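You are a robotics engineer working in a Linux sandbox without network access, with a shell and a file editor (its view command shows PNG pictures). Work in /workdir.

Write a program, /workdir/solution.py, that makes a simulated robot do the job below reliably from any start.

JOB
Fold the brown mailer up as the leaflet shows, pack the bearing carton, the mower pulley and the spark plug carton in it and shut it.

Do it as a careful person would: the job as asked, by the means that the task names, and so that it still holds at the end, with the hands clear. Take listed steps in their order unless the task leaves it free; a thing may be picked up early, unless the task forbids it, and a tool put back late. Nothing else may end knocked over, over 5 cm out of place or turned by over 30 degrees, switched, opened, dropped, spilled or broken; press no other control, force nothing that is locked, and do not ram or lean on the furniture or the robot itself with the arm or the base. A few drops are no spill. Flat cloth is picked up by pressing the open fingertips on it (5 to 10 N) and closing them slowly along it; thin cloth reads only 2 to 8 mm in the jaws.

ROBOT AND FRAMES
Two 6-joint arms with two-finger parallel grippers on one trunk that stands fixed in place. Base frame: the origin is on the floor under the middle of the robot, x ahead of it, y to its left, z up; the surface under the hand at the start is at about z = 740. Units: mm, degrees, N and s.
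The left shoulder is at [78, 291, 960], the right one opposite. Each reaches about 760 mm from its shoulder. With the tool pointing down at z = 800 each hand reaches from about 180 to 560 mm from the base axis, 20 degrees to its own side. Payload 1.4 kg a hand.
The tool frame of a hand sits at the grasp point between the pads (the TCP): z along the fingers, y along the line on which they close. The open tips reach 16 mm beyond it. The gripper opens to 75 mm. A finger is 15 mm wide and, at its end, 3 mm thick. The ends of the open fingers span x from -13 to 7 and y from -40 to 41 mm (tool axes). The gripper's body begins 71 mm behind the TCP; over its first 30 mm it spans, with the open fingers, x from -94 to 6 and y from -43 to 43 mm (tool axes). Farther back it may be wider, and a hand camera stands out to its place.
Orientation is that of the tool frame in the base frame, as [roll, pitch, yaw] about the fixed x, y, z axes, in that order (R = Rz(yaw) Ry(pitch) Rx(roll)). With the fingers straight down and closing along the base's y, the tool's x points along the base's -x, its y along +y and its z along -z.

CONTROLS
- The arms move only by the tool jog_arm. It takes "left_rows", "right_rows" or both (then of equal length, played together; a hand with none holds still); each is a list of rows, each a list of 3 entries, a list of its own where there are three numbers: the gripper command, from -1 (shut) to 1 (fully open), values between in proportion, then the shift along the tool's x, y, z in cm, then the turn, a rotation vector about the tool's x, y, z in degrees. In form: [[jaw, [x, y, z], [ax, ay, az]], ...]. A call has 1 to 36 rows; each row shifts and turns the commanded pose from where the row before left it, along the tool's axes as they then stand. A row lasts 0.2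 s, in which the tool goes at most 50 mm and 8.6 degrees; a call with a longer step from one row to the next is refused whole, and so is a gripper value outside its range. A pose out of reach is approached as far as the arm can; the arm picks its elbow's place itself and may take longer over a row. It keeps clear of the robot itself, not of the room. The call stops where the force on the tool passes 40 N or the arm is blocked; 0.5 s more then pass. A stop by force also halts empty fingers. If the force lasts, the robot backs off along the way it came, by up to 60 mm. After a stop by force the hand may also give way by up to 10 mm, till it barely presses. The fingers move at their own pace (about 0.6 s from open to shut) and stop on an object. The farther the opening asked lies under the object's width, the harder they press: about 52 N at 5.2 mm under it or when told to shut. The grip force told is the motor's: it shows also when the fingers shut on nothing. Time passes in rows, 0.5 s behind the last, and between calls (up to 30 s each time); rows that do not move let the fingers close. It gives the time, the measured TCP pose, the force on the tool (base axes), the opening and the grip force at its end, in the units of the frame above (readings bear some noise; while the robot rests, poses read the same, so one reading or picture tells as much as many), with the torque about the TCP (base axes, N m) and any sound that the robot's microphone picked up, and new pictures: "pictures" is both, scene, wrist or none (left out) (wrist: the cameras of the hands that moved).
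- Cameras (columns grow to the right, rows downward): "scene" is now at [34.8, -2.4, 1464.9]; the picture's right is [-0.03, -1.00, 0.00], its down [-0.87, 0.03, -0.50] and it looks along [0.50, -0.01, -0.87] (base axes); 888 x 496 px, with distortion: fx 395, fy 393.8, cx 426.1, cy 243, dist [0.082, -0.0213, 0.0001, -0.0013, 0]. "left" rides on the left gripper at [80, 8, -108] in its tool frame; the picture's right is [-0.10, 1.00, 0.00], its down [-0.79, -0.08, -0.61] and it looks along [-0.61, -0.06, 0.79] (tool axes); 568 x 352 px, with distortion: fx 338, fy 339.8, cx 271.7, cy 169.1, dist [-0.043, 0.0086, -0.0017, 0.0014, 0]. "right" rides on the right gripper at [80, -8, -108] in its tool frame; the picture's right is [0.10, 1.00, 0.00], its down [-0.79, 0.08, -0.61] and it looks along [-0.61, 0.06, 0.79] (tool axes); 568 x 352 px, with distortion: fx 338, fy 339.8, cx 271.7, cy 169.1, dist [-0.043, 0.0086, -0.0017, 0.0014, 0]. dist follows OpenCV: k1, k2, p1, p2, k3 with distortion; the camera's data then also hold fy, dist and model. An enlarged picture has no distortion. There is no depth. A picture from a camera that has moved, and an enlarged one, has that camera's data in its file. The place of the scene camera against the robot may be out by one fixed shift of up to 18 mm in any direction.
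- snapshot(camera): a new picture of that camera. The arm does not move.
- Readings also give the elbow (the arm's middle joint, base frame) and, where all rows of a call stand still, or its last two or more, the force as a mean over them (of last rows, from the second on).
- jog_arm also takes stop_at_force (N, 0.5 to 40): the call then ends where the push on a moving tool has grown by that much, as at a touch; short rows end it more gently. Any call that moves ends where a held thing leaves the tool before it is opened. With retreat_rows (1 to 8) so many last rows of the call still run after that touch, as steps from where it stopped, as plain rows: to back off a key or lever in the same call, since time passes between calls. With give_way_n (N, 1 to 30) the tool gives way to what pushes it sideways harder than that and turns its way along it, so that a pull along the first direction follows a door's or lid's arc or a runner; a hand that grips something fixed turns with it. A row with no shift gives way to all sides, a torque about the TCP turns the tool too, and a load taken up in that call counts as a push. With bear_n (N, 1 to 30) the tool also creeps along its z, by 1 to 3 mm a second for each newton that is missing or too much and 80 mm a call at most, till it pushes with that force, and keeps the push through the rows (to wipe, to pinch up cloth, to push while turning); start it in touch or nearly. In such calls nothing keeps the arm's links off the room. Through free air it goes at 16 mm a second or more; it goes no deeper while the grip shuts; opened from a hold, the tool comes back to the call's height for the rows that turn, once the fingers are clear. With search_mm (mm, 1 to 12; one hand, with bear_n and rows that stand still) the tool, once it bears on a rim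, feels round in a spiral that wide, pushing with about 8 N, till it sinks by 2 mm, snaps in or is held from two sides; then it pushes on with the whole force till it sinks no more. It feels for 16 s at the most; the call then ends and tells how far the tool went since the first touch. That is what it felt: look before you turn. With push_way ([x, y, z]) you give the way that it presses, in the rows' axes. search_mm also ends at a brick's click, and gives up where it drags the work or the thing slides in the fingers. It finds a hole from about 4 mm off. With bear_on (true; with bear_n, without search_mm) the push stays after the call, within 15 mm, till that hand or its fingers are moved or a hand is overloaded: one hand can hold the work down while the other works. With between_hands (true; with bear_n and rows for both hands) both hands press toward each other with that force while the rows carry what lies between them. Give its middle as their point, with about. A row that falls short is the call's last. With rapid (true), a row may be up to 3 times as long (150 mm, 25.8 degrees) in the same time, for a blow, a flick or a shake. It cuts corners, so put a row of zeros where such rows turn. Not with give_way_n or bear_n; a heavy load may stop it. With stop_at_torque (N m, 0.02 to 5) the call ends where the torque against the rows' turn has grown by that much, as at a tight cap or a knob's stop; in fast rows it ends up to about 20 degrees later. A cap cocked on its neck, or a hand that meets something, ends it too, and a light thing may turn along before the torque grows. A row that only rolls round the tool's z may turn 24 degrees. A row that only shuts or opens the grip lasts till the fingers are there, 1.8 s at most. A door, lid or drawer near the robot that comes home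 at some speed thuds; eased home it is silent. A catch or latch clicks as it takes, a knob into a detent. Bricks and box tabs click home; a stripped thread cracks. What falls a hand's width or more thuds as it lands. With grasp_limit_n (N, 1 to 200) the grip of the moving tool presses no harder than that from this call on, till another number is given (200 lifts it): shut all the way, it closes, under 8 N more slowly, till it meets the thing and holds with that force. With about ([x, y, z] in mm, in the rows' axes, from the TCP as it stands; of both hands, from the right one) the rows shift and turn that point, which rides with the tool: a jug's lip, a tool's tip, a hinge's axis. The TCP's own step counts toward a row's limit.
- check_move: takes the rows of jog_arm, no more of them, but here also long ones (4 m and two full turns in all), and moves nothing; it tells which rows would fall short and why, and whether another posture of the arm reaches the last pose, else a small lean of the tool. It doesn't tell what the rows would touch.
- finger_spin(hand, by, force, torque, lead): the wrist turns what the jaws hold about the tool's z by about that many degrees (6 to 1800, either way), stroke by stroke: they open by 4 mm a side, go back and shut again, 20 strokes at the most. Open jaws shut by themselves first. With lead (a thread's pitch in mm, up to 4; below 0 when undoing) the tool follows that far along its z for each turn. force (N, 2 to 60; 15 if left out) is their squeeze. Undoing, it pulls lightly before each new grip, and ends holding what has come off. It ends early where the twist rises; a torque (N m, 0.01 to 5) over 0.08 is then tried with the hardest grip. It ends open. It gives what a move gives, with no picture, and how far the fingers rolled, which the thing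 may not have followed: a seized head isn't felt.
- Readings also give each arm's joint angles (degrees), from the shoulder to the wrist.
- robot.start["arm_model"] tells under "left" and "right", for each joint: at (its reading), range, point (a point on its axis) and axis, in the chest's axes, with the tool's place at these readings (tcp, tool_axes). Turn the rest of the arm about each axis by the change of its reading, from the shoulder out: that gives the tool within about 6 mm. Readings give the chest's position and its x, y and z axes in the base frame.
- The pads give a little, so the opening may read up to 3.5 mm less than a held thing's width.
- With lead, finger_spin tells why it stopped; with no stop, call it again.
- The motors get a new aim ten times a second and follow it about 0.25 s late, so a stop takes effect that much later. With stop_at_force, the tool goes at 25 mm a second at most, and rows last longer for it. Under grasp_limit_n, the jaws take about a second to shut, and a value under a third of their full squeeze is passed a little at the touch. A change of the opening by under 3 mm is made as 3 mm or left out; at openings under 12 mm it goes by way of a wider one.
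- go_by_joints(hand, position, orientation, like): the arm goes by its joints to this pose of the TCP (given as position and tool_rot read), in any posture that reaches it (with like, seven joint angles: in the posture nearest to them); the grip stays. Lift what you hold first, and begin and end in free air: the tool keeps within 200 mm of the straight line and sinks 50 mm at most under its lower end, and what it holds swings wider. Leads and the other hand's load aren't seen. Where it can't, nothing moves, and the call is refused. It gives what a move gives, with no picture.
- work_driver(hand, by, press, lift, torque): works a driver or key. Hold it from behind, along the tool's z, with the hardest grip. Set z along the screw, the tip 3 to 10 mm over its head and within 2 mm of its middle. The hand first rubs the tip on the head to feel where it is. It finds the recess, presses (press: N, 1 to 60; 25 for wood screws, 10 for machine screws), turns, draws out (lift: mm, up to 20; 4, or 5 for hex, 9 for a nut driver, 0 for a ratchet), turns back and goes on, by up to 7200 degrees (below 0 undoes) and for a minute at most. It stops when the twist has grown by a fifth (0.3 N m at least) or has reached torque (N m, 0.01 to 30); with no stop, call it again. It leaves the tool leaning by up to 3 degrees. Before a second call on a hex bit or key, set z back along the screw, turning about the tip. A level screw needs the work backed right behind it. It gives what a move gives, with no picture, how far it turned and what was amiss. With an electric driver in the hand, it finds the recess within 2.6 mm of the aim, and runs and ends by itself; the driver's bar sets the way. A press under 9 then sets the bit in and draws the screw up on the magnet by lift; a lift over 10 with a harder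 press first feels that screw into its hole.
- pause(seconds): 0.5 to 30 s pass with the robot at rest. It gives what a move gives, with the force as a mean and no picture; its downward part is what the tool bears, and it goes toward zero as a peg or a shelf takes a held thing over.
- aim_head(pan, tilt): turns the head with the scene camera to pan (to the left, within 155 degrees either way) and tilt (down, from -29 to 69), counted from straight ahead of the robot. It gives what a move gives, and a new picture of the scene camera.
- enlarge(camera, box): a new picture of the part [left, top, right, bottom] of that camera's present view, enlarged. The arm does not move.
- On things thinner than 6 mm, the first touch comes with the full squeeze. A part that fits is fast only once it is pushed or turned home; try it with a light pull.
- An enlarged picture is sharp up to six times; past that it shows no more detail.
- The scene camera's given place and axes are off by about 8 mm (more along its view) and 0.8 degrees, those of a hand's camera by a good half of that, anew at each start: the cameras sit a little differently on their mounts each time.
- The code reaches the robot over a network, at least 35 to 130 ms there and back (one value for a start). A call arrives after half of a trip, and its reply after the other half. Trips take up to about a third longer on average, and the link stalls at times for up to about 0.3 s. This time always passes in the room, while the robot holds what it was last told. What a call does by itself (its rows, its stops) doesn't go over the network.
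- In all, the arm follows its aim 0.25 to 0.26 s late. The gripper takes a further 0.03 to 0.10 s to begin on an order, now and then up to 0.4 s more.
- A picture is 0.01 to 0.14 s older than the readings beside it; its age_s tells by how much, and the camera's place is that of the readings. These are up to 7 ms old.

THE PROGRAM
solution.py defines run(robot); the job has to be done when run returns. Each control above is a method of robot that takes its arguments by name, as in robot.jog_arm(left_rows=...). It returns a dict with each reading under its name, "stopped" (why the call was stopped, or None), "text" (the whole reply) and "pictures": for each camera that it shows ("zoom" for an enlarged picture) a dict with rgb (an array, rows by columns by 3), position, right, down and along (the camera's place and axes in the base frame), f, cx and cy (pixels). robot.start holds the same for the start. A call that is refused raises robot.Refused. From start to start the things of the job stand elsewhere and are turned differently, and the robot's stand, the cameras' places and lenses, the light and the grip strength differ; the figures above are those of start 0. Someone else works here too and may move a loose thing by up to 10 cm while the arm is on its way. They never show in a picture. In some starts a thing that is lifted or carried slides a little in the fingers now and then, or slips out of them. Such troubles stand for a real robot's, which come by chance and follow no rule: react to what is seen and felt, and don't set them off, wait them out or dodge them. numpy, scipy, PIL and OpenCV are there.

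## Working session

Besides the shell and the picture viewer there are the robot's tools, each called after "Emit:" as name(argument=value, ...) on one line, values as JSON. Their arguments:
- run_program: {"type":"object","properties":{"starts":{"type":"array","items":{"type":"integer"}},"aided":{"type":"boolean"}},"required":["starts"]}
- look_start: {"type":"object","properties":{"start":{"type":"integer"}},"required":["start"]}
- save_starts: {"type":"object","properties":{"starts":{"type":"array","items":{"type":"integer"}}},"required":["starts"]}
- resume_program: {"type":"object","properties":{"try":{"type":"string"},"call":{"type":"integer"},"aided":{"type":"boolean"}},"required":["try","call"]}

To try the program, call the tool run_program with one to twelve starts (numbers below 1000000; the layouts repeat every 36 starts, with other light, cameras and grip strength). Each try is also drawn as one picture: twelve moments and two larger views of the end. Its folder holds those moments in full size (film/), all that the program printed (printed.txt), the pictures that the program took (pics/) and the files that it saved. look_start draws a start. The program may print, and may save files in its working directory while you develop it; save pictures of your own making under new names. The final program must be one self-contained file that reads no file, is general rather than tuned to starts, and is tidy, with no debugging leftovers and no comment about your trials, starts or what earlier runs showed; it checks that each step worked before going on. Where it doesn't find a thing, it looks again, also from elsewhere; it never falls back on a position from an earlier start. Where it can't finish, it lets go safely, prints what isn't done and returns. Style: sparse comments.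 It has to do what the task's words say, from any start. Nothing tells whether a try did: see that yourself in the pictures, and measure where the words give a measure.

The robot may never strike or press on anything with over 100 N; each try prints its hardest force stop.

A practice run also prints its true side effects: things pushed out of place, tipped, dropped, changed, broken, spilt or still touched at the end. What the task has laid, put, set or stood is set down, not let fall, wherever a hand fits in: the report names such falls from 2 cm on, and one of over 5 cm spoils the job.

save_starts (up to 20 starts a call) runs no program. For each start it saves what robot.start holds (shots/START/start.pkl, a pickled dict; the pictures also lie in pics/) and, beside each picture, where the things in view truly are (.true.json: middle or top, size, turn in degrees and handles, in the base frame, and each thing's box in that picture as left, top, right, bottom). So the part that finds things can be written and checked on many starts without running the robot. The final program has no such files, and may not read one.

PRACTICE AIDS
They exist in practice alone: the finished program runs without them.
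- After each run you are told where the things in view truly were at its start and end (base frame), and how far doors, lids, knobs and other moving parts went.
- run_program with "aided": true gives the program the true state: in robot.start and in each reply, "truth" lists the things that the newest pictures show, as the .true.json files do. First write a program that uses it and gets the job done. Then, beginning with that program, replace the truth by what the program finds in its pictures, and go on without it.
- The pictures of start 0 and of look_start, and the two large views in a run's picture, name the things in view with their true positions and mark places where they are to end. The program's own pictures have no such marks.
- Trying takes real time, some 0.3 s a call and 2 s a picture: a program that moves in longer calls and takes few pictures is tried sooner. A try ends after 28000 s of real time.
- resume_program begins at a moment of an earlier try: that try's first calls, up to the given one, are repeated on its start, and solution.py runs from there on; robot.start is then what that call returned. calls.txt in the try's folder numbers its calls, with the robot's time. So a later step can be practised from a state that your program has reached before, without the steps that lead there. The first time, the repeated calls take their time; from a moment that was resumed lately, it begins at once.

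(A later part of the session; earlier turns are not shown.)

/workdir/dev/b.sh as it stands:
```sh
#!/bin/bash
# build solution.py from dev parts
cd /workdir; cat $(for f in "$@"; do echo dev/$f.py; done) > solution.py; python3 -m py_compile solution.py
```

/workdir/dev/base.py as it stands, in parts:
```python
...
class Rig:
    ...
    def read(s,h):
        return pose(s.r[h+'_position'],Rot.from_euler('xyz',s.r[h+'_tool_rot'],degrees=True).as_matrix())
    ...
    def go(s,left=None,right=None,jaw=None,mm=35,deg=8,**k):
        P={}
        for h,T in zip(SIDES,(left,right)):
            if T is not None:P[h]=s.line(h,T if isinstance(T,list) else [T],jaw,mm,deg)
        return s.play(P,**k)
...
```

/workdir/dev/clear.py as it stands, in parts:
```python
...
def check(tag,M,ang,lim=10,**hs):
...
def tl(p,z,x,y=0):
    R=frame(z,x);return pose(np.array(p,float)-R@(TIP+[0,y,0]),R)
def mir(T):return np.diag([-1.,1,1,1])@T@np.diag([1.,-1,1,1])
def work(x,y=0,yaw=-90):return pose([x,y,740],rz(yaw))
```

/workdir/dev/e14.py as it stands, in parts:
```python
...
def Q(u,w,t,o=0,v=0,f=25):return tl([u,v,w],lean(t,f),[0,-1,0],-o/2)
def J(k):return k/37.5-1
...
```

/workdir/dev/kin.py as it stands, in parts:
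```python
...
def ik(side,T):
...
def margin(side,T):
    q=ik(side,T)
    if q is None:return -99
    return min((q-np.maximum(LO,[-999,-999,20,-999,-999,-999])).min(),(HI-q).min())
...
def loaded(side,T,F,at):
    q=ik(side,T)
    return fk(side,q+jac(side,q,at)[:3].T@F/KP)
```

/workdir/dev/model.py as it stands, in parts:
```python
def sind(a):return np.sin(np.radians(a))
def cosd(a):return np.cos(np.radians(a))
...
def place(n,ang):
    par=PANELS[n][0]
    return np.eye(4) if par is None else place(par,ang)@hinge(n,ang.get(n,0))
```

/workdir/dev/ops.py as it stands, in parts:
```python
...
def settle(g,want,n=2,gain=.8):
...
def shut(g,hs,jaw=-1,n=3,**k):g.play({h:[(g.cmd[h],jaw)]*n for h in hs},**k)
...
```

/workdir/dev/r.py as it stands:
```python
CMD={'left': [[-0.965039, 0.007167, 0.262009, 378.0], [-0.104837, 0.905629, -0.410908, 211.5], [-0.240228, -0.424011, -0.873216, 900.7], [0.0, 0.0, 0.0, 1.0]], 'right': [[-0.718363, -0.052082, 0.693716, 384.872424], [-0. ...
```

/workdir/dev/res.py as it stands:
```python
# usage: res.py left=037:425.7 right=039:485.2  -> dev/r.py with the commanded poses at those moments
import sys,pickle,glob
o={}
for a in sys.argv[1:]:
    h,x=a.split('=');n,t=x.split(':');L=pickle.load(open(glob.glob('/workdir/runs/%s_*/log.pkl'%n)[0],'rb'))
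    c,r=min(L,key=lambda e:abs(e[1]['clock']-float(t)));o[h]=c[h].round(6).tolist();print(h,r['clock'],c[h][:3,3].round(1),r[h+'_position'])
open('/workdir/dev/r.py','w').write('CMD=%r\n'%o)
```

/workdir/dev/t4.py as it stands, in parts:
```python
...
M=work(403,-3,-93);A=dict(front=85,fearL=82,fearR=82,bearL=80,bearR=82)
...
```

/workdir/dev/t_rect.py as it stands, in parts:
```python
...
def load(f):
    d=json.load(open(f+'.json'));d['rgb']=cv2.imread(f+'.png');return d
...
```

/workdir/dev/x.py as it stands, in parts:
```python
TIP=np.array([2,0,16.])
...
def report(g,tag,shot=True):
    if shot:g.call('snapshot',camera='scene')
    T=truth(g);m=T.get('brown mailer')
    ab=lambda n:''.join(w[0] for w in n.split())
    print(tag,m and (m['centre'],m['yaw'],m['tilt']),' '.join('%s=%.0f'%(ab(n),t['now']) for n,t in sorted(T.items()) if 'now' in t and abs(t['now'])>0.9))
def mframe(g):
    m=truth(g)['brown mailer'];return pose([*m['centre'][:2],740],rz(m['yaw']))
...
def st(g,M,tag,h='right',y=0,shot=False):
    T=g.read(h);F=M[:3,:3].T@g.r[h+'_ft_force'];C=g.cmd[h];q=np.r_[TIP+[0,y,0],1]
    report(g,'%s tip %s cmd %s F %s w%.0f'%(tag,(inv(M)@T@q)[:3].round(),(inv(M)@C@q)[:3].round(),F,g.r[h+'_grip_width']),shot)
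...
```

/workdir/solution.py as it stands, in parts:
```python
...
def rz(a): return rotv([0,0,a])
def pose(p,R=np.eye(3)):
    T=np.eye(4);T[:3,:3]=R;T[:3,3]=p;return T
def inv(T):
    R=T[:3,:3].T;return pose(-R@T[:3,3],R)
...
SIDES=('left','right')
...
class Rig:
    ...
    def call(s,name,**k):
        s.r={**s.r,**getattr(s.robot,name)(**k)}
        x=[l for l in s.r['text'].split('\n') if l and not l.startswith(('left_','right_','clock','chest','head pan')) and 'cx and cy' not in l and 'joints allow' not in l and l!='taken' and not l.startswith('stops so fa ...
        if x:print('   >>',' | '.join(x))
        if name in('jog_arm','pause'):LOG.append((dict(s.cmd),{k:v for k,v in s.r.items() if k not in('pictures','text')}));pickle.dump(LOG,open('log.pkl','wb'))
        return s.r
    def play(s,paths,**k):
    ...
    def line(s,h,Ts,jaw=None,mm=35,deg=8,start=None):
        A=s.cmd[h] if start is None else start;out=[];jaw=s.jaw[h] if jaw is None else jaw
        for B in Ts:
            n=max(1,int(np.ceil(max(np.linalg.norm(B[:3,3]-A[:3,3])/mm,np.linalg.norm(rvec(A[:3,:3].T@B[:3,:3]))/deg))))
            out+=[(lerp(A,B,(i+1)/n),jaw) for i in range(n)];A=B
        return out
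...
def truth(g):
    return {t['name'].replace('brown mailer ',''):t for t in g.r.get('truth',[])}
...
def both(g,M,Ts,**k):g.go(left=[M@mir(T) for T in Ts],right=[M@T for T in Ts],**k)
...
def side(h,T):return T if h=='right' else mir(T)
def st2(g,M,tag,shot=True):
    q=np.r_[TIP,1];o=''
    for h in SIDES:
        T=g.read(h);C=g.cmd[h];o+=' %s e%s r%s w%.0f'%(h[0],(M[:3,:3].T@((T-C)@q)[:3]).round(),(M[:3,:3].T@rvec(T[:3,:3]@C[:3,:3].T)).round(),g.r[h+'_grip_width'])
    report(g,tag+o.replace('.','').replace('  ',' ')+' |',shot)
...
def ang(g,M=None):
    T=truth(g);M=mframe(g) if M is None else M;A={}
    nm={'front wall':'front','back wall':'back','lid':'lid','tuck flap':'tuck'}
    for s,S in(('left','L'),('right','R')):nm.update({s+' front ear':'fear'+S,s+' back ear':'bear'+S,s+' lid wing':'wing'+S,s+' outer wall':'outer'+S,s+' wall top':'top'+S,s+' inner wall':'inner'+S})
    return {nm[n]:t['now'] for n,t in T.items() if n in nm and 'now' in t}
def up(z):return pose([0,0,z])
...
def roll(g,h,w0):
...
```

```bash
cd /workdir; python - <<'E'
import pickle
L=pickle.load(open('runs/042_start7/log.pkl','rb'))
for c,r in L: print('%.1f'%r['clock'],r['left_grip_width'],r['left_finger_force'],r['right_grip_width'],r['right_finger_force'],r.get('sound'),[k for k in r if 'sound' in k or 'heard' in k])
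print(L[-1][1].keys())
E
tail -5 runs/042_start7/calls.txt; ls runs/042_start7/pics | tail -12; ls runs/042_start7/film
```

```text
418.1 50.0 0.1 34.2 0.0 None []
419.1 50.0 0.0 34.2 0.1 None []
419.9 50.0 0.1 34.2 0.1 None []
421.3 50.0 0.1 34.2 0.0 None []
426.1 2.4 24.4 34.2 0.1 None []
429.7 2.2 24.1 34.2 0.0 None []
431.1 2.2 24.3 34.2 0.1 None []
433.8 2.4 24.7 0.0 38.6 None []
435.2 2.4 24.4 0.0 39.2 None []
440.7 2.9 51.6 0.0 39.1 None []
443.5 2.9 52.0 0.0 39.1 None []
446.5 2.9 51.4 68.3 0.1 None []
449.4 2.9 52.0 68.5 1.9 None []
452.5 2.9 52.0 56.0 1.0 None []
455.5 2.4 52.1 43.3 1.5 None []
456.5 2.5 51.6 43.5 3.2 None []
459.1 2.4 51.8 40.7 2.4 None []
462.3 2.2 52.1 8.5 50.6 None []
463.5 2.2 51.9 25.6 0.1 None []
dict_keys(['stopped', 'clock', 'left_position', 'left_tool_rot', 'left_ft_force', 'left_torque', 'left_grip_width', 'left_finger_force', 'left_joint angles', 'left_elbow', 'right_position', 'right_tool_rot', 'right_ft_force', 'right_torque', 'right_grip_width', 'right_finger_force', 'right_joint angles', 'right_elbow', "right joints allow a turn about the tool's z of", 'chest position', 'chest axes', 'head pan, tilt', 'truth', 'arm_model', 'taken', "left joints allow a turn about the tool's z of", 'left_mean force', 'right_mean force', 'stopped in row 10 (right hand)'])
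160 456.5 s jog_arm
161 459.1 s jog_arm
162 462.3 s jog_arm
163 463.5 s jog_arm
164 463.5 s snapshot
188_scene.json
188_scene.png
189_right.json
189_right.png
189_scene.json
189_scene.png
190_right.json
190_right.png
190_scene.json
190_scene.png
192_scene.json
192_scene.png
00_414s.png
01_426s.png
02_430s.png
03_434s.png
04_435s.png
05_444s.png
06_447s.png
07_452s.png
08_456s.png
09_459s.png
10_462s.png
11_464s.png
```

View /workdir/runs/042_start7/film.png

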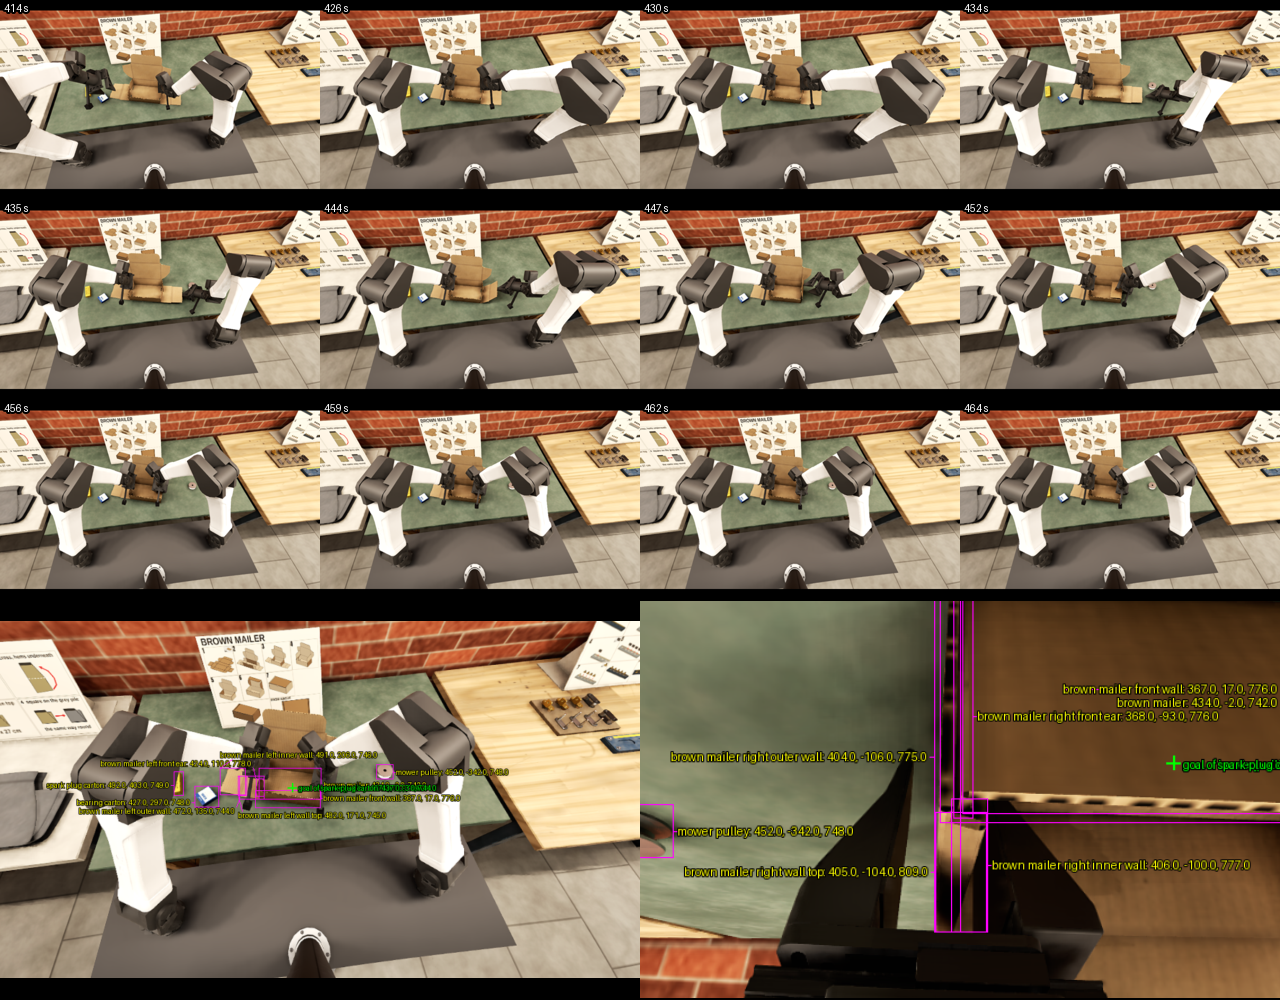

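```bash
cd /workdir
cat > dev/e11.py <<'E'
def run(robot):
    g=Rig(robot);M=mframe(g);h='right'
    g.go(right=M@Q(128,22,0,40),jaw=J(40));report(g,'wide')
    g.go(right=M@Q(128,110,0,40),mm=15,pictures='both');report(g,'out',0)
    P=lambda w:M@Q(103,w,0,0,0,25)
    g.go(right=P(85),jaw=-1);settle(g,{h:P(85)})
    g.go(right=P(68),mm=5,pictures='both');st(g,M,'touch',h)
    for n in (5,10,20):
        g.go(right=loaded(h,P(70),[0,0,-n],TIP),mm=5,pictures='both');st(g,M,'press%d'%n,h)
    g.go(right=[P(70),P(110)],mm=10,pictures='both');st(g,M,'off',h)
E
python dev/res.py left=042:463.5 right=042:463.5; dev/b.sh kin model r base x ops e14 e11
```

```text
left 463.5 [373.4 154.7 723.3] [457.4, 107.7, 782.6]
right 463.5 [ 399.8 -103.7  777.3] [396.9, -100.0, 772.2]
```

Emit:
resume_program(try="runs/042_start7", call=164, aided=true)

```text
start 7: the program ran to its end; ended at 478 s after 11 calls; force stops 0; side effects: spares box left front ear is still touched; spares box left back ear is still touched; picture: runs/043_start7/film.png
truly, at the start (base frame, mm): brown mailer middle [367.0, -46.0, 741.0], turned -90.0 degrees; bearing carton middle [418.0, 270.0, 748.0], turned 34.0 degrees; brown mailer inside top [371.0, -46.0, 743.0], turned -90.0 degrees; mower pulley middle [452.0, -342.0, 748.0], turned -23.0 degrees; spark plug carton middle [492.0, 403.0, 749.0], turned -170.0 degrees; brown mailer left inner wall middle [368.0, 169.0, 741.0], turned to 0.0 degrees (shut 90.0, open 0.0); brown mailer right front ear middle [268.0, -180.0, 741.0], turned to -0.0 degrees (shut 90.0, open 0.0); brown mailer right outer wall middle [367.0, -188.0, 741.0], turned to 0.0 degrees (shut 90.0, open 0.0); brown mailer front wall middle [268.0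, -45.0, 741.0], turned to 0.0 degrees (shut 90.0, open 0.0); brown mailer left wall top middle [368.0, 133.0, 741.0], turned to 0.0 degrees (shut 90.0, open 0.0); brown mailer right wall top middle [366.0, -225.0, 741.0], turned to 0.0 degrees (shut 90.0, open 0.0); brown mailer left outer wall middle [368.0, 96.0, 741.0], turned to 0.0 degrees (shut 90.0, open 0.0); brown mailer left front ear middle [269.0, 90.0, 741.0], turned to -0.0 degrees (shut 90.0, open 0.0); brown mailer right inner wall middle [366.0, -261.0, 741.0], turned to 0.0 degrees (shut 90.0, open 0.0); brown mailer right back ear middle [465.0, -181.0, 741.0], turned to 0.0 degrees (shut 90.0, open 0.0); brown mailer back wall middle [467.0, -46.0, 741.0], turned to -0.0 degrees (shut 90.0, open 0.0)
truly, at the end (base frame, mm): brown mailer middle [434.0, -2.0, 743.0], turned -105.0 degrees; bearing carton middle [427.0, 297.0, 748.0], turned 34.0 degrees; brown mailer inside top [438.0, -3.0, 744.0], turned -105.0 degrees; mower pulley middle [452.0, -342.0, 748.0], turned -23.0 degrees; spark plug carton middle [492.0, 403.0, 749.0], turned -170.0 degrees; brown mailer left front ear middle [424.0, 110.0, 778.0], turned to 89.1 degrees (shut 90.0, open 0.0); brown mailer left back ear middle [500.0, 89.0, 778.0], turned to 88.3 degrees (shut 90.0, open 0.0); brown mailer right wall top middle [405.0, -104.0, 809.0], turned to 83.3 degrees (shut 90.0, open 0.0); brown mailer left outer wall middle [472.0, 135.0, 744.0], turned to 0.6 degrees (shut 90.0, open 0.0); brown mailer right inner wall middle [407.0, -100.0, 776.0], turned to 96.0 degrees (shut 90.0, open 0.0); brown mailer right outer wall middle [405.0, -107.0, 775.0], turned to 89.6 degrees (shut 90.0, open 0.0); brown mailer right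 front ear middle [368.0, -93.0, 776.0], turned to 89.5 degrees (shut 90.0, open 0.0); brown mailer left wall top middle [481.0, 170.0, 745.0], turned to 0.8 degrees (shut 90.0, open 0.0); brown mailer right back ear middle [444.0, -114.0, 776.0], turned to 89.5 degrees (shut 90.0, open 0.0); brown mailer right lid wing middle [481.0, -143.0, 874.0], turned to -10.0 degrees (shut 90.0, open 0.0); brown mailer left inner wall middle [491.0, 205.0, 747.0], turned to 0.6 degrees (shut 90.0, open 0.0)
truly, parts that move: brown mailer left inner wall turns from 90 (shut) to 0 (open) degrees: 0 at the start, 0 to 0.7 on the way, 0.6 at the end; brown mailer right front ear turns from 90 (shut) to 0 (open) degrees: -0 at the start, -0 to 90 on the way, 89.5 at the end; brown mailer right outer wall turns from 90 (shut) to 0 (open) degrees: 0 at the start, 0 to 90.4 on the way, 89.6 at the end; brown mailer front wall turns from 90 (shut) to 0 (open) degrees: 0 at the start, 0 to 85.3 on the way, 85.2 at the end; brown mailer left wall top turns from 90 (shut) to 0 (open) degrees: 0 at the start, 0 to 0.8 on the way, 0.8 at the end; brown mailer right wall top turns from 90 (shut) to 0 (open) degrees: 0 at the start, 0 to 93.2 on the way, 83.3 at the end; brown mailer left outer wall turns from 90 (shut) to 0 (open) degrees: 0 at the start, 0 to 4.6 on the way, 0.6 at the end; brown mailer left front ear turns from 90 (shut) to 0 (open) degrees: -0 at the start, -0 to 96 on the way, 89.1 at the end
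wide ([434.0, -2.0, 742.0], -106.0, 0) lbe=88 lfe=89 rbe=90 rfe=90 riw=103 row=90 rwt=76
out ([434.0, -2.0, 742.0], -106.0, 1) lbe=88 lfe=89 rbe=90 rfe=90 riw=103 rlw=-10 row=90 rwt=76
   >> heard: click, click
touch tip [103.  -2.  74.] cmd [103.   0.  68.] F [ 1.2 -0.3  5.6] w0 ([434.0, -2.0, 743.0], -106.0, 1) lbe=88 lfe=89 rbe=90 rfe=90 riw=99 rlw=-10 row=90 rwt=80
press5 tip [103.  -2.  74.] cmd [113. -12.  56.] F [-2.4  1.3  6.8] w0 ([434.0, -2.0, 743.0], -105.0, 1) lbe=88 lfe=89 rbe=90 rfe=90 riw=99 rlw=-10 row=90 rwt=80
press10 tip [103.  -3.  72.] cmd [124. -24.  43.] F [-0.5 -0.1 12.9] w0 ([434.0, -2.0, 743.0], -105.0, 1) lbe=88 lfe=89 rbe=90 rfe=90 riw=99 rlw=-10 row=90 rwt=80
press20 tip [104.  -6.  70.] cmd [147. -50.  21.] F [ 0.6 -0.7 21.9] w0 ([434.0, -2.0, 743.0], -105.0, 1) lbe=88 lfe=89 rbe=90 rfe=90 riw=96 rlw=-10 row=90 rwt=83
off tip [105.  -5. 103.] cmd [103.   0. 110.] F [ 0.2  0.4 -1.7] w0 ([434.0, -2.0, 743.0], -105.0, 1) lbe=88 lfe=89 rbe=90 rfe=90 riw=96 rlw=-10 row=90 rwt=83
```

```bash
cd /workdir
cat > dev/t6.py <<'E'
exec(open('/workdir/dev/clear.py').read())
def EG(s,th,ph,f,y=0,u=139,h=38):
    n='bear' if s>0 else 'fear';ang={'back' if s>0 else 'front':th,n+'R':ph}
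    return place(n+'R',ang)@tl([u,s*(66.5+h),1.5],[-cosd(f),-s*sind(f),0],[s*sind(f),-cosd(f),0],y)
for s,f,xs in((1,26,(410,)),(1,15,(410,)),(-1,55,(345,380)),(-1,35,(345,380))):
  for x in xs:
    for th,ph in((140,-10),(150,-25),(160,-33),(175,-40),(175,-48)):
        A={'back':th,'bearL':ph,'bearR':ph} if s>0 else {'back':88,'bearL':85,'bearR':85,'front':th,'fearL':ph,'fearR':ph}
        T=EG(s,th,ph,f);print(ik('right',work(x)@T).round(),end=' ');check('%d f%d x%d th%d ph%d'%(s,f,x,th,ph),work(x),A,right=(T,-1))
E
python dev/t6.py | sed 's/f[+-]\/[bf]earR -\?[0-9]*,\? \?//g'
```

```text
[   4.   39.  135.  -30.   30. -106.] 1 f26 x410 th140 ph-10 R m12 
[   6.   35.  132.  -13.   38. -127.] 1 f26 x410 th150 ph-25 R m-9 
[   9.   33.  137.  -20.   45. -134.] 1 f26 x410 th160 ph-33 R m-16 
[  12.   36.  146.  -43.   54. -139.] 1 f26 x410 th175 ph-40 R m-21 
[  16.   31.  144.  -32.   62. -143.] 1 f26 x410 th175 ph-48 R m-25 
[  -0.   45.  123.   -4.   18. -124.] 1 f15 x410 th140 ph-10 R m-6 cam/table 4
[   3.   41.  118.   14.   29. -146.] 1 f15 x410 th150 ph-25 R m-28 
[   5.   37.  124.    6.   37. -150.] 1 f15 x410 th160 ph-33 R m-32 
[   8.   34.  136.  -16.   45. -152.] 1 f15 x410 th175 ph-40 R m-34 
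[  12.   30.  134.   -8.   54. -153.] 1 f15 x410 th175 ph-48 R m-35 
[  4.  50. 107.  63.  53. 106.] -1 f55 x345 th140 ph-10 R m12 cam/wingR -1
[  6.  47. 108.  65.  54. 125.] -1 f55 x345 th150 ph-25 R m-7 cam/wingR -1
[  8.  51. 101.  74.  55. 135.] -1 f55 x345 th160 ph-33 R m-17 cam/wingR 9
[  9.  63.  85.  91.  56. 141.] -1 f55 x345 th175 ph-40 R m-23 body/wingR 9
[ 12.  59.  86.  89.  58. 151.] -1 f55 x345 th175 ph-48 R m-33 body/wingR 8
[  3.  55.  96.  70.  53. 105.] -1 f55 x380 th140 ph-10 R m13 cam/wingR -1
[  6.  52.  97.  72.  55. 125.] -1 f55 x380 th150 ph-25 R m-7 cam/wingR -1
[  7.  56.  89.  81.  56. 134.] -1 f55 x380 th160 ph-33 R m-16 cam/wingR 9
[  8.  69.  70.  99.  57. 141.] -1 f55 x380 th175 ph-40 R m-23 body/wingR 9
[ 11.  66.  72.  97.  58. 150.] -1 f55 x380 th175 ph-48 R m-32 body/wingR 8
[ -2.  51. 120.  48.  38. 104.] -1 f35 x345 th140 ph-10 R m14 body/table -7
[  1.  40. 128.  40.  42. 131.] -1 f35 x345 th150 ph-25 R m-13 cam/wingR 8
[  4.  39. 124.  46.  45. 143.] -1 f35 x345 th160 ph-33 R m-25 
[  6.  45. 112.  61.  47. 152.] -1 f35 x345 th175 ph-40 R m-34 
[ 10.  40. 113.  59.  51. 163.] -1 f35 x345 th175 ph-48 R m-45 
[ -2.  54. 111.  54.  38. 104.] -1 f35 x380 th140 ph-10 R m14 body/table -7
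[  1.  44. 118.  46.  42. 130.] -1 f35 x380 th150 ph-25 R m-12 cam/wingR 8
[  3.  43. 114.  52.  45. 143.] -1 f35 x380 th160 ph-33 R m-25 
[  6.  50. 101.  68.  47. 151.] -1 f35 x380 th175 ph-40 R m-33 
[  9.  46. 103.  65.  51. 162.] -1 f35 x380 th175 ph-48 R m-44 
```

```bash
cd /workdir; cat > dev/lidp.py <<'E'
BACK=86
def LG(lam,u,h,f,k=0):
    # jaws across the lid from the right, camera up; rear pad on the lid's outer face when open by k
    return place('lid',dict(back=BACK,lid=lam))@tl([u,133.2+h,k/2 if k else 1.5],[-cosd(f),-sind(f),0],[-sind(f),cosd(f),0])
def WG(lam,ph,f,d=22,h=80):
    return place('wingR',dict(back=BACK,lid=lam,wingR=ph))@tl([97+d,133.2+h,1.5],[-cosd(f),-sind(f),0],[-sind(f),cosd(f),0])
def TG(lam,tau,f,c,u=30,r=16):
    return place('tuck',dict(back=BACK,lid=lam,tuck=tau))@tl([u,263+r,1.5],[-sind(f),-cosd(f),0],[c*cosd(f),-c*sind(f),0])
def TR(lam,tau,f,c,u=30,r=45):
    k=max(6,1.5+r*sind(tau))
    return place('lid',dict(back=BACK,lid=lam))@tl([u,263+r*cosd(tau),k/2],[-sind(f),-cosd(f),0],[c*cosd(f),-c*sind(f),0]),k
def WR(lam,ph,f,r=42,h=80):
    k=max(6,1.5+r*sind(ph));return LG(lam,97+r*cosd(ph),h,f,k),k
E
cat > dev/t7.py <<'E'
exec(open('/workdir/dev/clear.py').read());exec(open('/workdir/dev/lidp.py').read())
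B=dict(back=86,front=86,**{n+s:90 for n in('fear','bear','outer','top','inner') for s in 'LR'})
for x in (430,380):
  M=work(x);print('x',x)
  H=mir(LG(0,72,80,35))
  for c,f in((-1,0),(-1,20),(-1,40),(1,0),(1,25)):
    for tau in(0,55,110):check('T c%d f%d %d'%(c,f,tau),M,{**B,'tuck':tau},left=(H,-1),right=(TG(0,tau,f,c),-1))
    for tau in(55,175):T,k=TR(0,tau,f,c);check('  R %d'%tau,M,{**B,'tuck':tau},left=(H,-1),right=(T,k/37.5-1))
  for f in(20,35):
    for ph in(0,50,100):T=WG(0,ph,f);check('W f%d %d'%(f,ph),M,{**B,'tuck':95,'wingL':ph,'wingR':ph},left=(mir(T),-1),right=(T,-1))
    for lam,ph in((0,50),(0,120),(0,178),(30,178),(55,178)):T,k=WR(lam,ph,f);check('  WR %d %d'%(lam,ph),M,{**B,'lid':lam,'tuck':95,'wingL':ph,'wingR':ph},left=(mir(T),k/37.5-1),right=(T,k/37.5-1))
E
python dev/t7.py | sed -E 's/f[+-]\/(tuck|lid|wing[LR]) -?[0-9]+,? ?//g' | cut -c1-130
```

```text
x 430
T c-1 f0 0 L m16 body/wingL 3 | R m-99 | arms 57
T c-1 f0 55 L m16 body/wingL 3 | R m3 | arms 98
T c-1 f0 110 L m16 body/wingL 3 | R m-29 | arms 101
  R 55 L m16 body/wingL 3 | R m-99 | arms 64
  R 175 L m16 body/wingL 3 | R m-99 | arms 44
T c-1 f20 0 L m16 body/wingL 3 | R m-99 | arms 110
T c-1 f20 55 L m16 body/wingL 3 | R m11 | arms 109
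T c-1 f20 110 L m16 body/wingL 3 | R m-24 | arms 102
  R 55 L m16 body/wingL 3 | R m-1 | arms 116
  R 175 L m16 body/wingL 3 | R m7 | arms 91
T c-1 f40 0 L m16 body/wingL 3 | R m9 | arms 115
T c-1 f40 55 L m16 body/wingL 3 | R m15 | arms 111
T c-1 f40 110 L m16 body/wingL 3 | R m-16 body/wingR 2 | arms 103
  R 55 L m16 body/wingL 3 | R m9 | arms 121
  R 175 L m16 body/wingL 3 | R m9 body/lid 5, body/tuck 9, body/wingR -0 | arms 95
T c1 f0 0 L m16 body/wingL 3 | R m-99 | arms 46
T c1 f0 55 L m16 body/wingL 3 | R m53 | arms 58
T c1 f0 110 L m16 body/wingL 3 | R m-19 | arms 74
  R 55 L m16 body/wingL 3 | R m-99 | arms 48
  R 175 L m16 body/wingL 3 | R m-99 | arms 53
T c1 f25 0 L m16 body/wingL 3 | R m-99 | arms 97
T c1 f25 55 L m16 body/wingL 3 | R m51 | arms 111
T c1 f25 110 L m16 body/wingL 3 | R m-21 | arms 98
  R 55 L m16 body/wingL 3 | R m-99 | arms 101
  R 175 L m16 body/wingL 3 | R m-99 | arms 91
W f20 0 L m18 | R m18 | arms 235
W f20 50 L m-53 | R m-53 | arms 215
W f20 100 L m-33 | R m-33 | arms 29
  WR 0 50 L m18 | R m18 | arms 245
  WR 0 120 L m14 | R m14 | arms 149
  WR 0 178 L m7 | R m7 | arms 107
  WR 30 178 L m10 | R m10 | arms 107
  WR 55 178 L m16 | R m16 | arms 107
W f35 0 L m27 | R m27 | arms 232
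W f35 50 L m-47 | R m-47 | arms 214
W f35 100 L m-23 | R m-23 | arms 33
  WR 0 50 L m28 | R m28 | arms 242
  WR 0 120 L m17 | R m17 | arms 146
  WR 0 178 L m13 | R m13 | arms 104
  WR 30 178 L m13 | R m13 | arms 104
  WR 55 178 L m17 | R m17 | arms 104
x 380
T c-1 f0 0 L m15 body/wingL 3 | R m-99 | arms 57
T c-1 f0 55 L m15 body/wingL 3 | R m-2 | arms 98
T c-1 f0 110 L m15 body/wingL 3 | R m-39 wrist/CHEST 21 | arms 101
  R 55 L m15 body/wingL 3 | R m-14 | arms 64
  R 175 L m15 body/wingL 3 | R m-1 | arms 44
T c-1 f20 0 L m15 body/wingL 3 | R m5 | arms 110
T c-1 f20 55 L m15 body/wingL 3 | R m9 | arms 109
T c-1 f20 110 L m15 body/wingL 3 | R m-34 | arms 102
  R 55 L m15 body/wingL 3 | R m4 | arms 116
  R 175 L m15 body/wingL 3 | R m5 | arms 91
T c-1 f40 0 L m15 body/wingL 3 | R m7 | arms 115
T c-1 f40 55 L m15 body/wingL 3 | R m14 | arms 111
T c-1 f40 110 L m15 body/wingL 3 | R m-25 body/wingR 2 | arms 103
  R 55 L m15 body/wingL 3 | R m6 | arms 121
  R 175 L m15 body/wingL 3 | R m7 body/lid 5, body/tuck 9, body/wingR -0 | arms 95
T c1 f0 0 L m15 body/wingL 3 | R m-99 | arms 46
T c1 f0 55 L m15 body/wingL 3 | R m50 | arms 58
T c1 f0 110 L m15 body/wingL 3 | R m-28 | arms 74
  R 55 L m15 body/wingL 3 | R m-99 | arms 48
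  R 175 L m15 body/wingL 3 | R m-99 | arms 53
T c1 f25 0 L m15 body/wingL 3 | R m1 | arms 97
T c1 f25 55 L m15 body/wingL 3 | R m51 | arms 111
T c1 f25 110 L m15 body/wingL 3 | R m-30 wrist/CHEST 18 | arms 98
  R 55 L m15 body/wingL 3 | R m4 | arms 101
  R 175 L m15 body/wingL 3 | R m21 | arms 91
W f20 0 L m18 | R m18 | arms 235
W f20 50 L m-54 | R m-54 | arms 215
W f20 100 L m-26 | R m-26 | arms 29
  WR 0 50 L m18 | R m18 | arms 245
  WR 0 120 L m12 | R m12 | arms 149
  WR 0 178 L m4 | R m4 | arms 107
  WR 30 178 L m8 | R m8 | arms 107
  WR 55 178 L m14 | R m14 | arms 107
W f35 0 L m27 | R m27 | arms 232
W f35 50 L m-49 | R m-49 | arms 214
W f35 100 L m-16 | R m-16 | arms 33
  WR 0 50 L m28 | R m28 | arms 242
  WR 0 120 L m16 | R m16 | arms 146
  WR 0 178 L m11 | R m11 | arms 104
  WR 30 178 L m12 | R m12 | arms 104
  WR 55 178 L m16 | R m16 | arms 104
```

```bash
cd /workdir; cat > dev/t8.py <<'E'
exec(open('/workdir/dev/clear.py').read());exec(open('/workdir/dev/lidp.py').read())
def rng(fn,xs,lim=8):
    ok=[x for x in xs if margin('right',fn(x))>=lim];
    out=[];
    for x in ok:
        if out and x-out[-1][1]<=xs[1]-xs[0]:out[-1][1]=x
        else:out.append([x,x])
    return ' '.join('%d..%d'%tuple(o) for o in out) or '-'
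for x in (330,380,430):
  M=work(x);print('x',x)
  for lam in(-15,0,20):
    print(' lam',lam,'TG',' | '.join('c%d f%d %s'%(c,f,rng(lambda t:M@TG(lam,t,f,c,50,22),range(0,181,10))) for c in(-1,1) for f in(30,50,65,80)))
  for lam in(0,20,40):
    print(' lam',lam,'TR',' | '.join('c%d f%d %s'%(c,f,rng(lambda t:M@TR(lam,t,f,c)[0],range(40,181,10))) for c in(-1,1) for f in(0,20,35)))
  def W2(lam,ph,f,c):return place('wingR',dict(back=BACK,lid=lam,wingR=ph))@tl([119,133.2+75,1.5],[-cosd(f),-sind(f),0],[-c*sind(f),c*cosd(f),0])
  for lam in(-15,0):
    print(' lam',lam,'WG',' | '.join('c%d f%d %s'%(c,f,rng(lambda t:M@W2(lam,t,f,c),range(0,181,10))) for c in(-1,1) for f in(15,30,45,60)))
E
python dev/t8.py
```

```text
x 330
 lam -15 TG c-1 f30 10..20 50..100 | c-1 f50 0..100 | c-1 f65 40..100 | c-1 f80 70..110 | c1 f30 20..100 | c1 f50 0..90 | c1 f65 0..90 | c1 f80 0..90
 lam 0 TG c-1 f30 50..80 | c-1 f50 0..80 | c-1 f65 30..80 | c-1 f80 60..90 | c1 f30 0..80 | c1 f50 0..80 | c1 f65 0..80 | c1 f80 0..80
 lam 20 TG c-1 f30 40..50 | c-1 f50 20..60 | c-1 f65 20..50 | c-1 f80 40..50 | c1 f30 0..60 | c1 f50 0..50 | c1 f65 0..50 | c1 f80 0..50
 lam 0 TR c-1 f0 - | c-1 f20 - | c-1 f35 - | c1 f0 - | c1 f20 50..180 | c1 f35 40..180
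 lam 20 TR c-1 f0 - | c-1 f20 - | c-1 f35 - | c1 f0 40..180 | c1 f20 40..180 | c1 f35 40..180
 lam 40 TR c-1 f0 - | c-1 f20 - | c-1 f35 - | c1 f0 40..180 | c1 f20 40..180 | c1 f35 40..180
 lam -15 WG c-1 f15 0..130 | c-1 f30 0..130 | c-1 f45 0..130 | c-1 f60 0..120 | c1 f15 0..0 120..130 | c1 f30 0..0 120..130 | c1 f45 0..10 120..130 | c1 f60 0..0 120..130
 lam 0 WG c-1 f15 0..120 | c-1 f30 0..130 | c-1 f45 0..140 | c-1 f60 0..150 | c1 f15 0..0 120..130 | c1 f30 0..0 110..140 | c1 f45 0..10 110..140 | c1 f60 0..0 120..150
x 380
 lam -15 TG c-1 f30 20..100 | c-1 f50 0..100 | c-1 f65 0..110 | c-1 f80 70..120 | c1 f30 20..100 | c1 f50 10..100 | c1 f65 0..100 | c1 f80 0..100
 lam 0 TG c-1 f30 0..80 | c-1 f50 0..80 | c-1 f65 20..90 | c-1 f80 60..100 | c1 f30 0..80 | c1 f50 0..80 | c1 f65 0..80 | c1 f80 0..80
 lam 20 TG c-1 f30 30..60 | c-1 f50 0..60 | c-1 f65 10..60 | c-1 f80 40..70 | c1 f30 0..60 | c1 f50 0..60 | c1 f65 0..60 | c1 f80 0..50
 lam 0 TR c-1 f0 - | c-1 f20 - | c-1 f35 - | c1 f0 - | c1 f20 100..180 | c1 f35 40..180
 lam 20 TR c-1 f0 - | c-1 f20 - | c-1 f35 - | c1 f0 40..180 | c1 f20 40..180 | c1 f35 40..180
 lam 40 TR c-1 f0 - | c-1 f20 - | c-1 f35 - | c1 f0 40..180 | c1 f20 40..180 | c1 f35 40..180
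 lam -15 WG c-1 f15 0..130 | c-1 f30 0..130 | c-1 f45 10..120 | c-1 f60 20..110 | c1 f15 0..0 120..130 | c1 f30 0..0 120..130 | c1 f45 0..10 120..130 | c1 f60 10..10
 lam 0 WG c-1 f15 0..130 | c-1 f30 0..140 | c-1 f45 0..140 | c-1 f60 0..140 | c1 f15 0..0 120..130 | c1 f30 0..0 120..140 | c1 f45 0..10 120..140 | c1 f60 0..0 120..140
x 430
 lam -15 TG c-1 f30 20..100 | c-1 f50 10..110 | c-1 f65 0..110 | c-1 f80 70..130 | c1 f30 30..100 | c1 f50 20..100 | c1 f65 10..100 | c1 f80 0..110
 lam 0 TG c-1 f30 10..90 | c-1 f50 0..90 | c-1 f65 0..100 | c-1 f80 50..110 | c1 f30 10..90 | c1 f50 0..80 | c1 f65 0..90 | c1 f80 0..90
 lam 20 TG c-1 f30 0..60 | c-1 f50 0..60 | c-1 f65 0..70 | c-1 f80 40..80 | c1 f30 0..60 | c1 f50 0..60 | c1 f65 0..60 | c1 f80 0..60
 lam 0 TR c-1 f0 - | c-1 f20 - | c-1 f35 40..180 | c1 f0 - | c1 f20 - | c1 f35 80..180
 lam 20 TR c-1 f0 - | c-1 f20 - | c-1 f35 - | c1 f0 40..180 | c1 f20 40..180 | c1 f35 40..180
 lam 40 TR c-1 f0 - | c-1 f20 - | c-1 f35 130..180 | c1 f0 40..180 | c1 f20 40..180 | c1 f35 40..180
 lam -15 WG c-1 f15 10..130 | c-1 f30 10..130 | c-1 f45 20..120 | c-1 f60 40..90 | c1 f15 0..0 130..130 | c1 f30 130..130 | c1 f45 10..10 130..130 | c1 f60 -
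 lam 0 WG c-1 f15 0..130 | c-1 f30 0..140 | c-1 f45 0..140 | c-1 f60 0..130 | c1 f15 0..0 130..130 | c1 f30 0..0 130..140 | c1 f45 0..10 120..140 | c1 f60 0..10 130..140
```

```bash
cd /workdir; cat > dev/lidp.py <<'E'
BACK=86
def LG(lam,u,h,f,k=0):
    return place('lid',dict(back=BACK,lid=lam))@tl([u,133.2+h,k/2 if k else 1.5],[-cosd(f),-sind(f),0],[sind(f),-cosd(f),0])
def WG(lam,ph,f,d=25,h=62):
    return place('wingR',dict(back=BACK,lid=lam,wingR=ph))@tl([97+d,133.2+h,1.5],[-cosd(f),-sind(f),0],[sind(f),-cosd(f),0])
def TG(lam,tau,f,c,u=40,r=20):
    return place('tuck',dict(back=BACK,lid=lam,tuck=tau))@tl([u,263+r,1.5],[-sind(f),-cosd(f),0],[c*cosd(f),-c*sind(f),0])
def TR(lam,tau,f,c,u=30,r=45):
    k=max(6,1.5+r*sind(tau))
    return place('lid',dict(back=BACK,lid=lam))@tl([u,263+r*cosd(tau),k/2],[-sind(f),-cosd(f),0],[c*cosd(f),-c*sind(f),0]),k
def WR(lam,ph,f,r=37,h=62):
    k=max(6,1.5+r*sind(ph));return LG(lam,97+r*cosd(ph),h,f,k),k
E
cat > dev/t7.py <<'E'
exec(open('/workdir/dev/clear.py').read());exec(open('/workdir/dev/lidp.py').read())
B=dict(back=86,front=86,**{n+s:90 for n in('fear','bear','outer','top','inner') for s in 'LR'})
for x in (380,):
  M=work(x);print('x',x)
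  H=lambda l:mir(LG(l,84,45,14))
  for c,f,l in((1,50,-10),(1,40,-5)):
    for tau in(0,45,90):check('T c%d f%d %d'%(c,f,tau),M,{**B,'lid':l,'tuck':tau},left=(H(l),-1),right=(TG(l,tau,f,c),-1))
  for l,f in((20,20),(30,10)):
    for tau in(42,90,175):T,k=TR(l,tau,f,1);check('  R %d %d'%(l,tau),M,{**B,'lid':l,'tuck':tau},left=(H(l),-1),right=(T,k/37.5-1))
  for f in(14,):
    for ph in(0,50,75,92):T=WG(0,ph,f);check('W f%d %d'%(f,ph),M,{**B,'tuck':100,'wingL':ph,'wingR':ph},left=(mir(T),-1),right=(T,-1))
    for lam,ph in((0,45),(0,90),(0,130),(0,178),(30,178),(55,178)):T,k=WR(lam,ph,f);check('  WR %d %d'%(lam,ph),M,{**B,'lid':lam,'tuck':100,'wingL':ph,'wingR':ph},left=(mir(T),k/37.5-1),right=(T,k/37.5-1))
E
python dev/t7.py | sed -E 's/f[+-]\/(lid|wing[LR]) -?[0-9]+,? ?//g' | cut -c1-150
```

```text
x 380
T c1 f50 0 L m12 body/wingL 2 | R m7 f+/tuck -2, f-/tuck -2 | arms 158
T c1 f50 45 L m12 body/wingL 2 | R m53 f+/tuck -2, f-/tuck -2 | arms 154
T c1 f50 90 L m12 body/wingL 2 | R m22 f+/tuck -2, f-/tuck -2 | arms 147
T c1 f40 0 L m13 body/wingL 2 | R m7 f+/tuck -2, f-/tuck -2 | arms 157
T c1 f40 45 L m13 body/wingL 2 | R m54 f+/tuck -2, f-/tuck -2 | arms 154
T c1 f40 90 L m13 body/wingL 2 | R m14 f+/tuck -2, f-/tuck -2 | arms 146
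  R 20 42 L m16 body/wingL 2 | R m38 f+/tuck -1 | arms 155
  R 20 90 L m16 body/wingL 2 | R m46 f+/tuck -1, f-/tuck 0 | arms 137
  R 20 175 L m16 body/wingL 2 | R m51 f+/tuck -1, f-/tuck 0 | arms 116
  R 30 42 L m17 body/wingL 2 | R m44 f+/tuck -1 | arms 139
  R 30 90 L m17 body/wingL 2 | R m51 f+/tuck -1, f-/tuck 0 | arms 116
  R 30 175 L m17 body/wingL 2 | R m57 f+/tuck -1, f-/tuck 0 | arms 96
W f14 0 L m12 | R m12 | arms 243
W f14 50 L m22 | R m22 | arms 222
W f14 75 L m22 | R m22 | arms 150
W f14 92 L m30 f+/tuck 9, f-/tuck 4, | R m30 f+/tuck 4, f-/tuck 9, | arms 88
  WR 0 45 L m12 | R m12 | arms 245
  WR 0 90 L m13 | R m13 | arms 193
  WR 0 130 L m14 | R m14 | arms 145
  WR 0 178 L m15 f+/tuck 5, f-/tuck 4, | R m15 f+/tuck 4, f-/tuck 5, | arms 119
  WR 30 178 L m21 f+/tuck 5, f-/tuck 4, | R m21 f+/tuck 4, f-/tuck 5, | arms 119
  WR 55 178 L m13 f+/tuck 5, f-/tuck 4, | R m13 f+/tuck 4, f-/tuck 5, | arms 119
```

```bash
cd /workdir; cat > dev/e15.py <<'E'
def apex(g,h,M):
    S=lambda T:M@side(h,T);P=lambda w:S(Q(103,w,0,0,0,25))
    g.go(**{h:S(Q(122,24,0,34))},jaw=J(34));g.go(**{h:S(Q(122,95,0,34))},mm=15)
    g.go(**{h:P(85)},jaw=-1);settle(g,{h:P(85)})
    g.go(**{h:[P(68),loaded(h,P(70),[0,0,-16],TIP)]},mm=6,pictures='both');st(g,M,'apex',h)
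    g.go(**{h:[P(70),P(110)]},mm=15)
def grab_wall(g,o,M):
    H=lambda w:M@side(o,Q(105,w,0,0,0,27))
    g.go(**{o:[H(110),H(85)]},jaw=J(40));settle(g,{o:H(85)})
    g.go(**{o:H(27)},mm=12);shut(g,[o],n=4);st(g,M,'wall',o,shot=True)
    return (inv(M)@g.read(o)@np.r_[TIP,1])[2]
def item(g,name,u,M):
    g.call('snapshot',camera='scene');t=truth(g)[name];c=np.array(t['centre'][:2]);h='left' if c[1]>0 else 'right'
    wide=30 if 'spark' in name else 54
    def P(a,z):
        d=np.array([cosd(a),sind(a),0]);return tl([*c,z],d*sind(25)-[0,0,cosd(25)],-d)
    cand=[t['yaw']+k for k in((0,180) if 'spark' in name else (0,90,180,270) if 'carton' in name else range(0,360,15))]
    a=max(cand,key=lambda a:margin(h,P(a,745))-abs((a+180)%360-180)/10)
    g.go(**{h:[P(a,890),P(a,775)]},jaw=J(min(75,wide+24)));settle(g,{h:P(a,775)})
    g.go(**{h:P(a,745)},mm=8);shut(g,[h],n=6,grasp_limit_n=12)
    D=lambda w:M@Q(u,w,0,0,10,25)
    g.go(**{h:[P(a,860),D(120),D(40)]});settle(g,{h:D(40)})
    g.go(**{h:D(7)},mm=8);shut(g,[h],J(wide+8));g.go(**{h:[D(110),M@side(h,Q(220,130,15))]},mm=20,grasp_limit_n=200)
    g.call('snapshot',camera='scene');t=truth(g).get(name);print(name,t and (inv(mframe(g))@[*t['centre'],1])[:3])
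def pinch(g,Ts,k=30,back=45):
    g.play({h:g.line(h,[up(30)@T@pose([0,0,-back-20]),T@pose([0,0,-back])],J(k)) for h,T in Ts.items()})
    settle(g,{h:T@pose([0,0,-back]) for h,T in Ts.items()})
    g.go(**Ts,mm=12);shut(g,list(Ts),n=4)
def leave(g,hs,k=30,back=50):
    shut(g,hs,J(k));g.go(**{h:g.cmd[h]@pose([0,0,-back]) for h in hs},mm=15)
def flap(g):
    report(g,'flap');M=mframe(g)
    H=lambda l,F=(0,0,-4):loaded('left',M@mir(LG(l,84,45,14)),np.array(F),TIP)
    pinch(g,{'left':M@mir(LG(0,84,45,14))},30,85);st2(g,M,'L')
    g.go(left=H(-8),deg=3)
    pinch(g,{'right':M@TG(-8,0,48,1)},40,55);st2(g,M,'R')
    g.go(right=[M@TG(-8,a,48,1) for a in np.linspace(6,96,13)],pictures='both');st2(g,M,'turned')
    g.go(right=[M@TG(-8,a,48,1) for a in np.linspace(88,48,6)]);leave(g,['right'],30,60)
    g.go(left=H(22),deg=3);st2(g,M,'set')
    def P(tau,F,dz=0):
        T,k=TR(22,tau,18,1);T=M@T@pose([0,0,-dz]);n=(M@place('tuck',dict(back=BACK,lid=22,tuck=tau)))[:3,2]
        d=-(M@place('lid',dict(back=BACK,lid=22)))[:3,1]
        return loaded('right',T,F*d*max(0,sind(tau)),TIP),J(k+4*(tau<150))
    T,j=P(50,0,40);g.go(right=[up(40)@T,T],jaw=j);settle(g,{'right':T})
    g.play({'right':g.line('right',[P(50,3)[0]],j,8)+[P(a,7) for a in np.linspace(55,100,7)]},pictures='both');st2(g,M,'100')
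    g.play({'right':[P(a,7) for a in np.linspace(106,175,10)]+[(P(175,0)[0],-1)]*3},pictures='both');st2(g,M,'sq')
    g.call('pause',seconds=6)
    g.play({'right':[P(a,0) for a in np.linspace(170,90,10)]});g.go(right=[P(90,0,50)[0],M@Q(220,200,25)],mm=20)
    g.go(left=M@mir(LG(8,84,45,14)),deg=3);leave(g,['left'],30,85);report(g,'flap done')
def wings(g):
    M=mframe(g);lam=ang(g).get('lid',0)
    pinch(g,{h:M@side(h,WG(lam,0,14)) for h in SIDES},40,45);st2(g,M,'pinch')
    both(g,M,[WG(lam,a,14) for a in np.linspace(6,94,13)],pictures='both');st2(g,M,'turned')
    both(g,M,[WG(lam,a,14) for a in np.linspace(86,46,6)]);leave(g,SIDES,26,50);report(g,'set');M=mframe(g)
    def P(h,ph,F,dz=0,l=lam):
        T,k=WR(l,ph,14);T=M@side(h,T@pose([0,0,-dz]))
        return loaded(h,T,M[:3,0]*(F if h=='left' else -F)*sind(ph),TIP),J(k+4*(ph<150))
    g.play({h:g.line(h,[P(h,48,0,45)[0]],P(h,48,0)[1]) for h in SIDES});settle(g,{h:P(h,48,0,45)[0] for h in SIDES})
    g.play({h:g.line(h,[P(h,48,3)[0]],None,8)+[P(h,a,6) for a in np.linspace(55,100,7)] for h in SIDES},pictures='both');st2(g,M,'100')
    g.play({h:[P(h,a,6) for a in np.linspace(106,175,10)]+[(P(h,175,0)[0],-1)]*3 for h in SIDES},pictures='both');st2(g,M,'sq')
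    g.play({h:[(loaded(h,P(h,175,0,0,l)[0],[0,0,-2.5],TIP),-1) for l in np.linspace(lam,56,12)] for h in SIDES},pictures='both');st2(g,M,'tilted')
    g.call('pause',seconds=6)
    g.play({h:[(P(h,175,0,0,l)[0],-1) for l in np.linspace(52,36,4)]+[P(h,a,0,0,36) for a in np.linspace(170,90,10)] for h in SIDES})
    g.play({h:g.line(h,[P(h,90,0,45,36)[0],up(60)@P(h,90,0,60,36)[0]],None,15) for h in SIDES},pictures='both');report(g,'wings done')
def run(robot):
    g=Rig(robot);M=mframe(g)
    g.go(left=M@mir(Q(105,27,0,0,0,27)),mm=10);shut(g,['left'],J(30));g.go(left=[M@mir(Q(105,110,0,0,0,27)),M@mir(Q(260,130,40))],mm=20);report(g,'free');M=mframe(g)
    w0=grab_wall(g,'right',M);M=mframe(g)
    roll(g,'left',w0);M=mframe(g);apex(g,'left',M)
    g.go(left=M@mir(Q(220,130,15)))
    H=Q(105,w0,0,0,0,27);W=pose([380,0,740],rz(-90))
    g.go(right=[M@H,up(5)@M@H,up(5)@W@H,W@H],mm=12,deg=4);leave(g,['right'],34,0);g.go(right=[W@Q(105,110,0,0,0,27),W@Q(220,130,15)]);report(g,'boxed')
    for n,u in(('spark plug carton',0),('bearing carton',-52),('mower pulley',52)):item(g,n,u,mframe(g))
    flap(g);wings(g)
E
python dev/res.py left=042:463.5 right=043:478; dev/b.sh kin model r base x ops lidp e14 e15; grep -n "^def flap" solution.py
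```

```text
left 463.5 [373.4 154.7 723.3] [457.4, 107.7, 782.6]
right 478.4 [400.9 -99.6 865.3] [395.9, -99.8, 858.0]
160:def flap(u,a):return about([u,0,1.5],ry(-a))
300:def flap(g):
```

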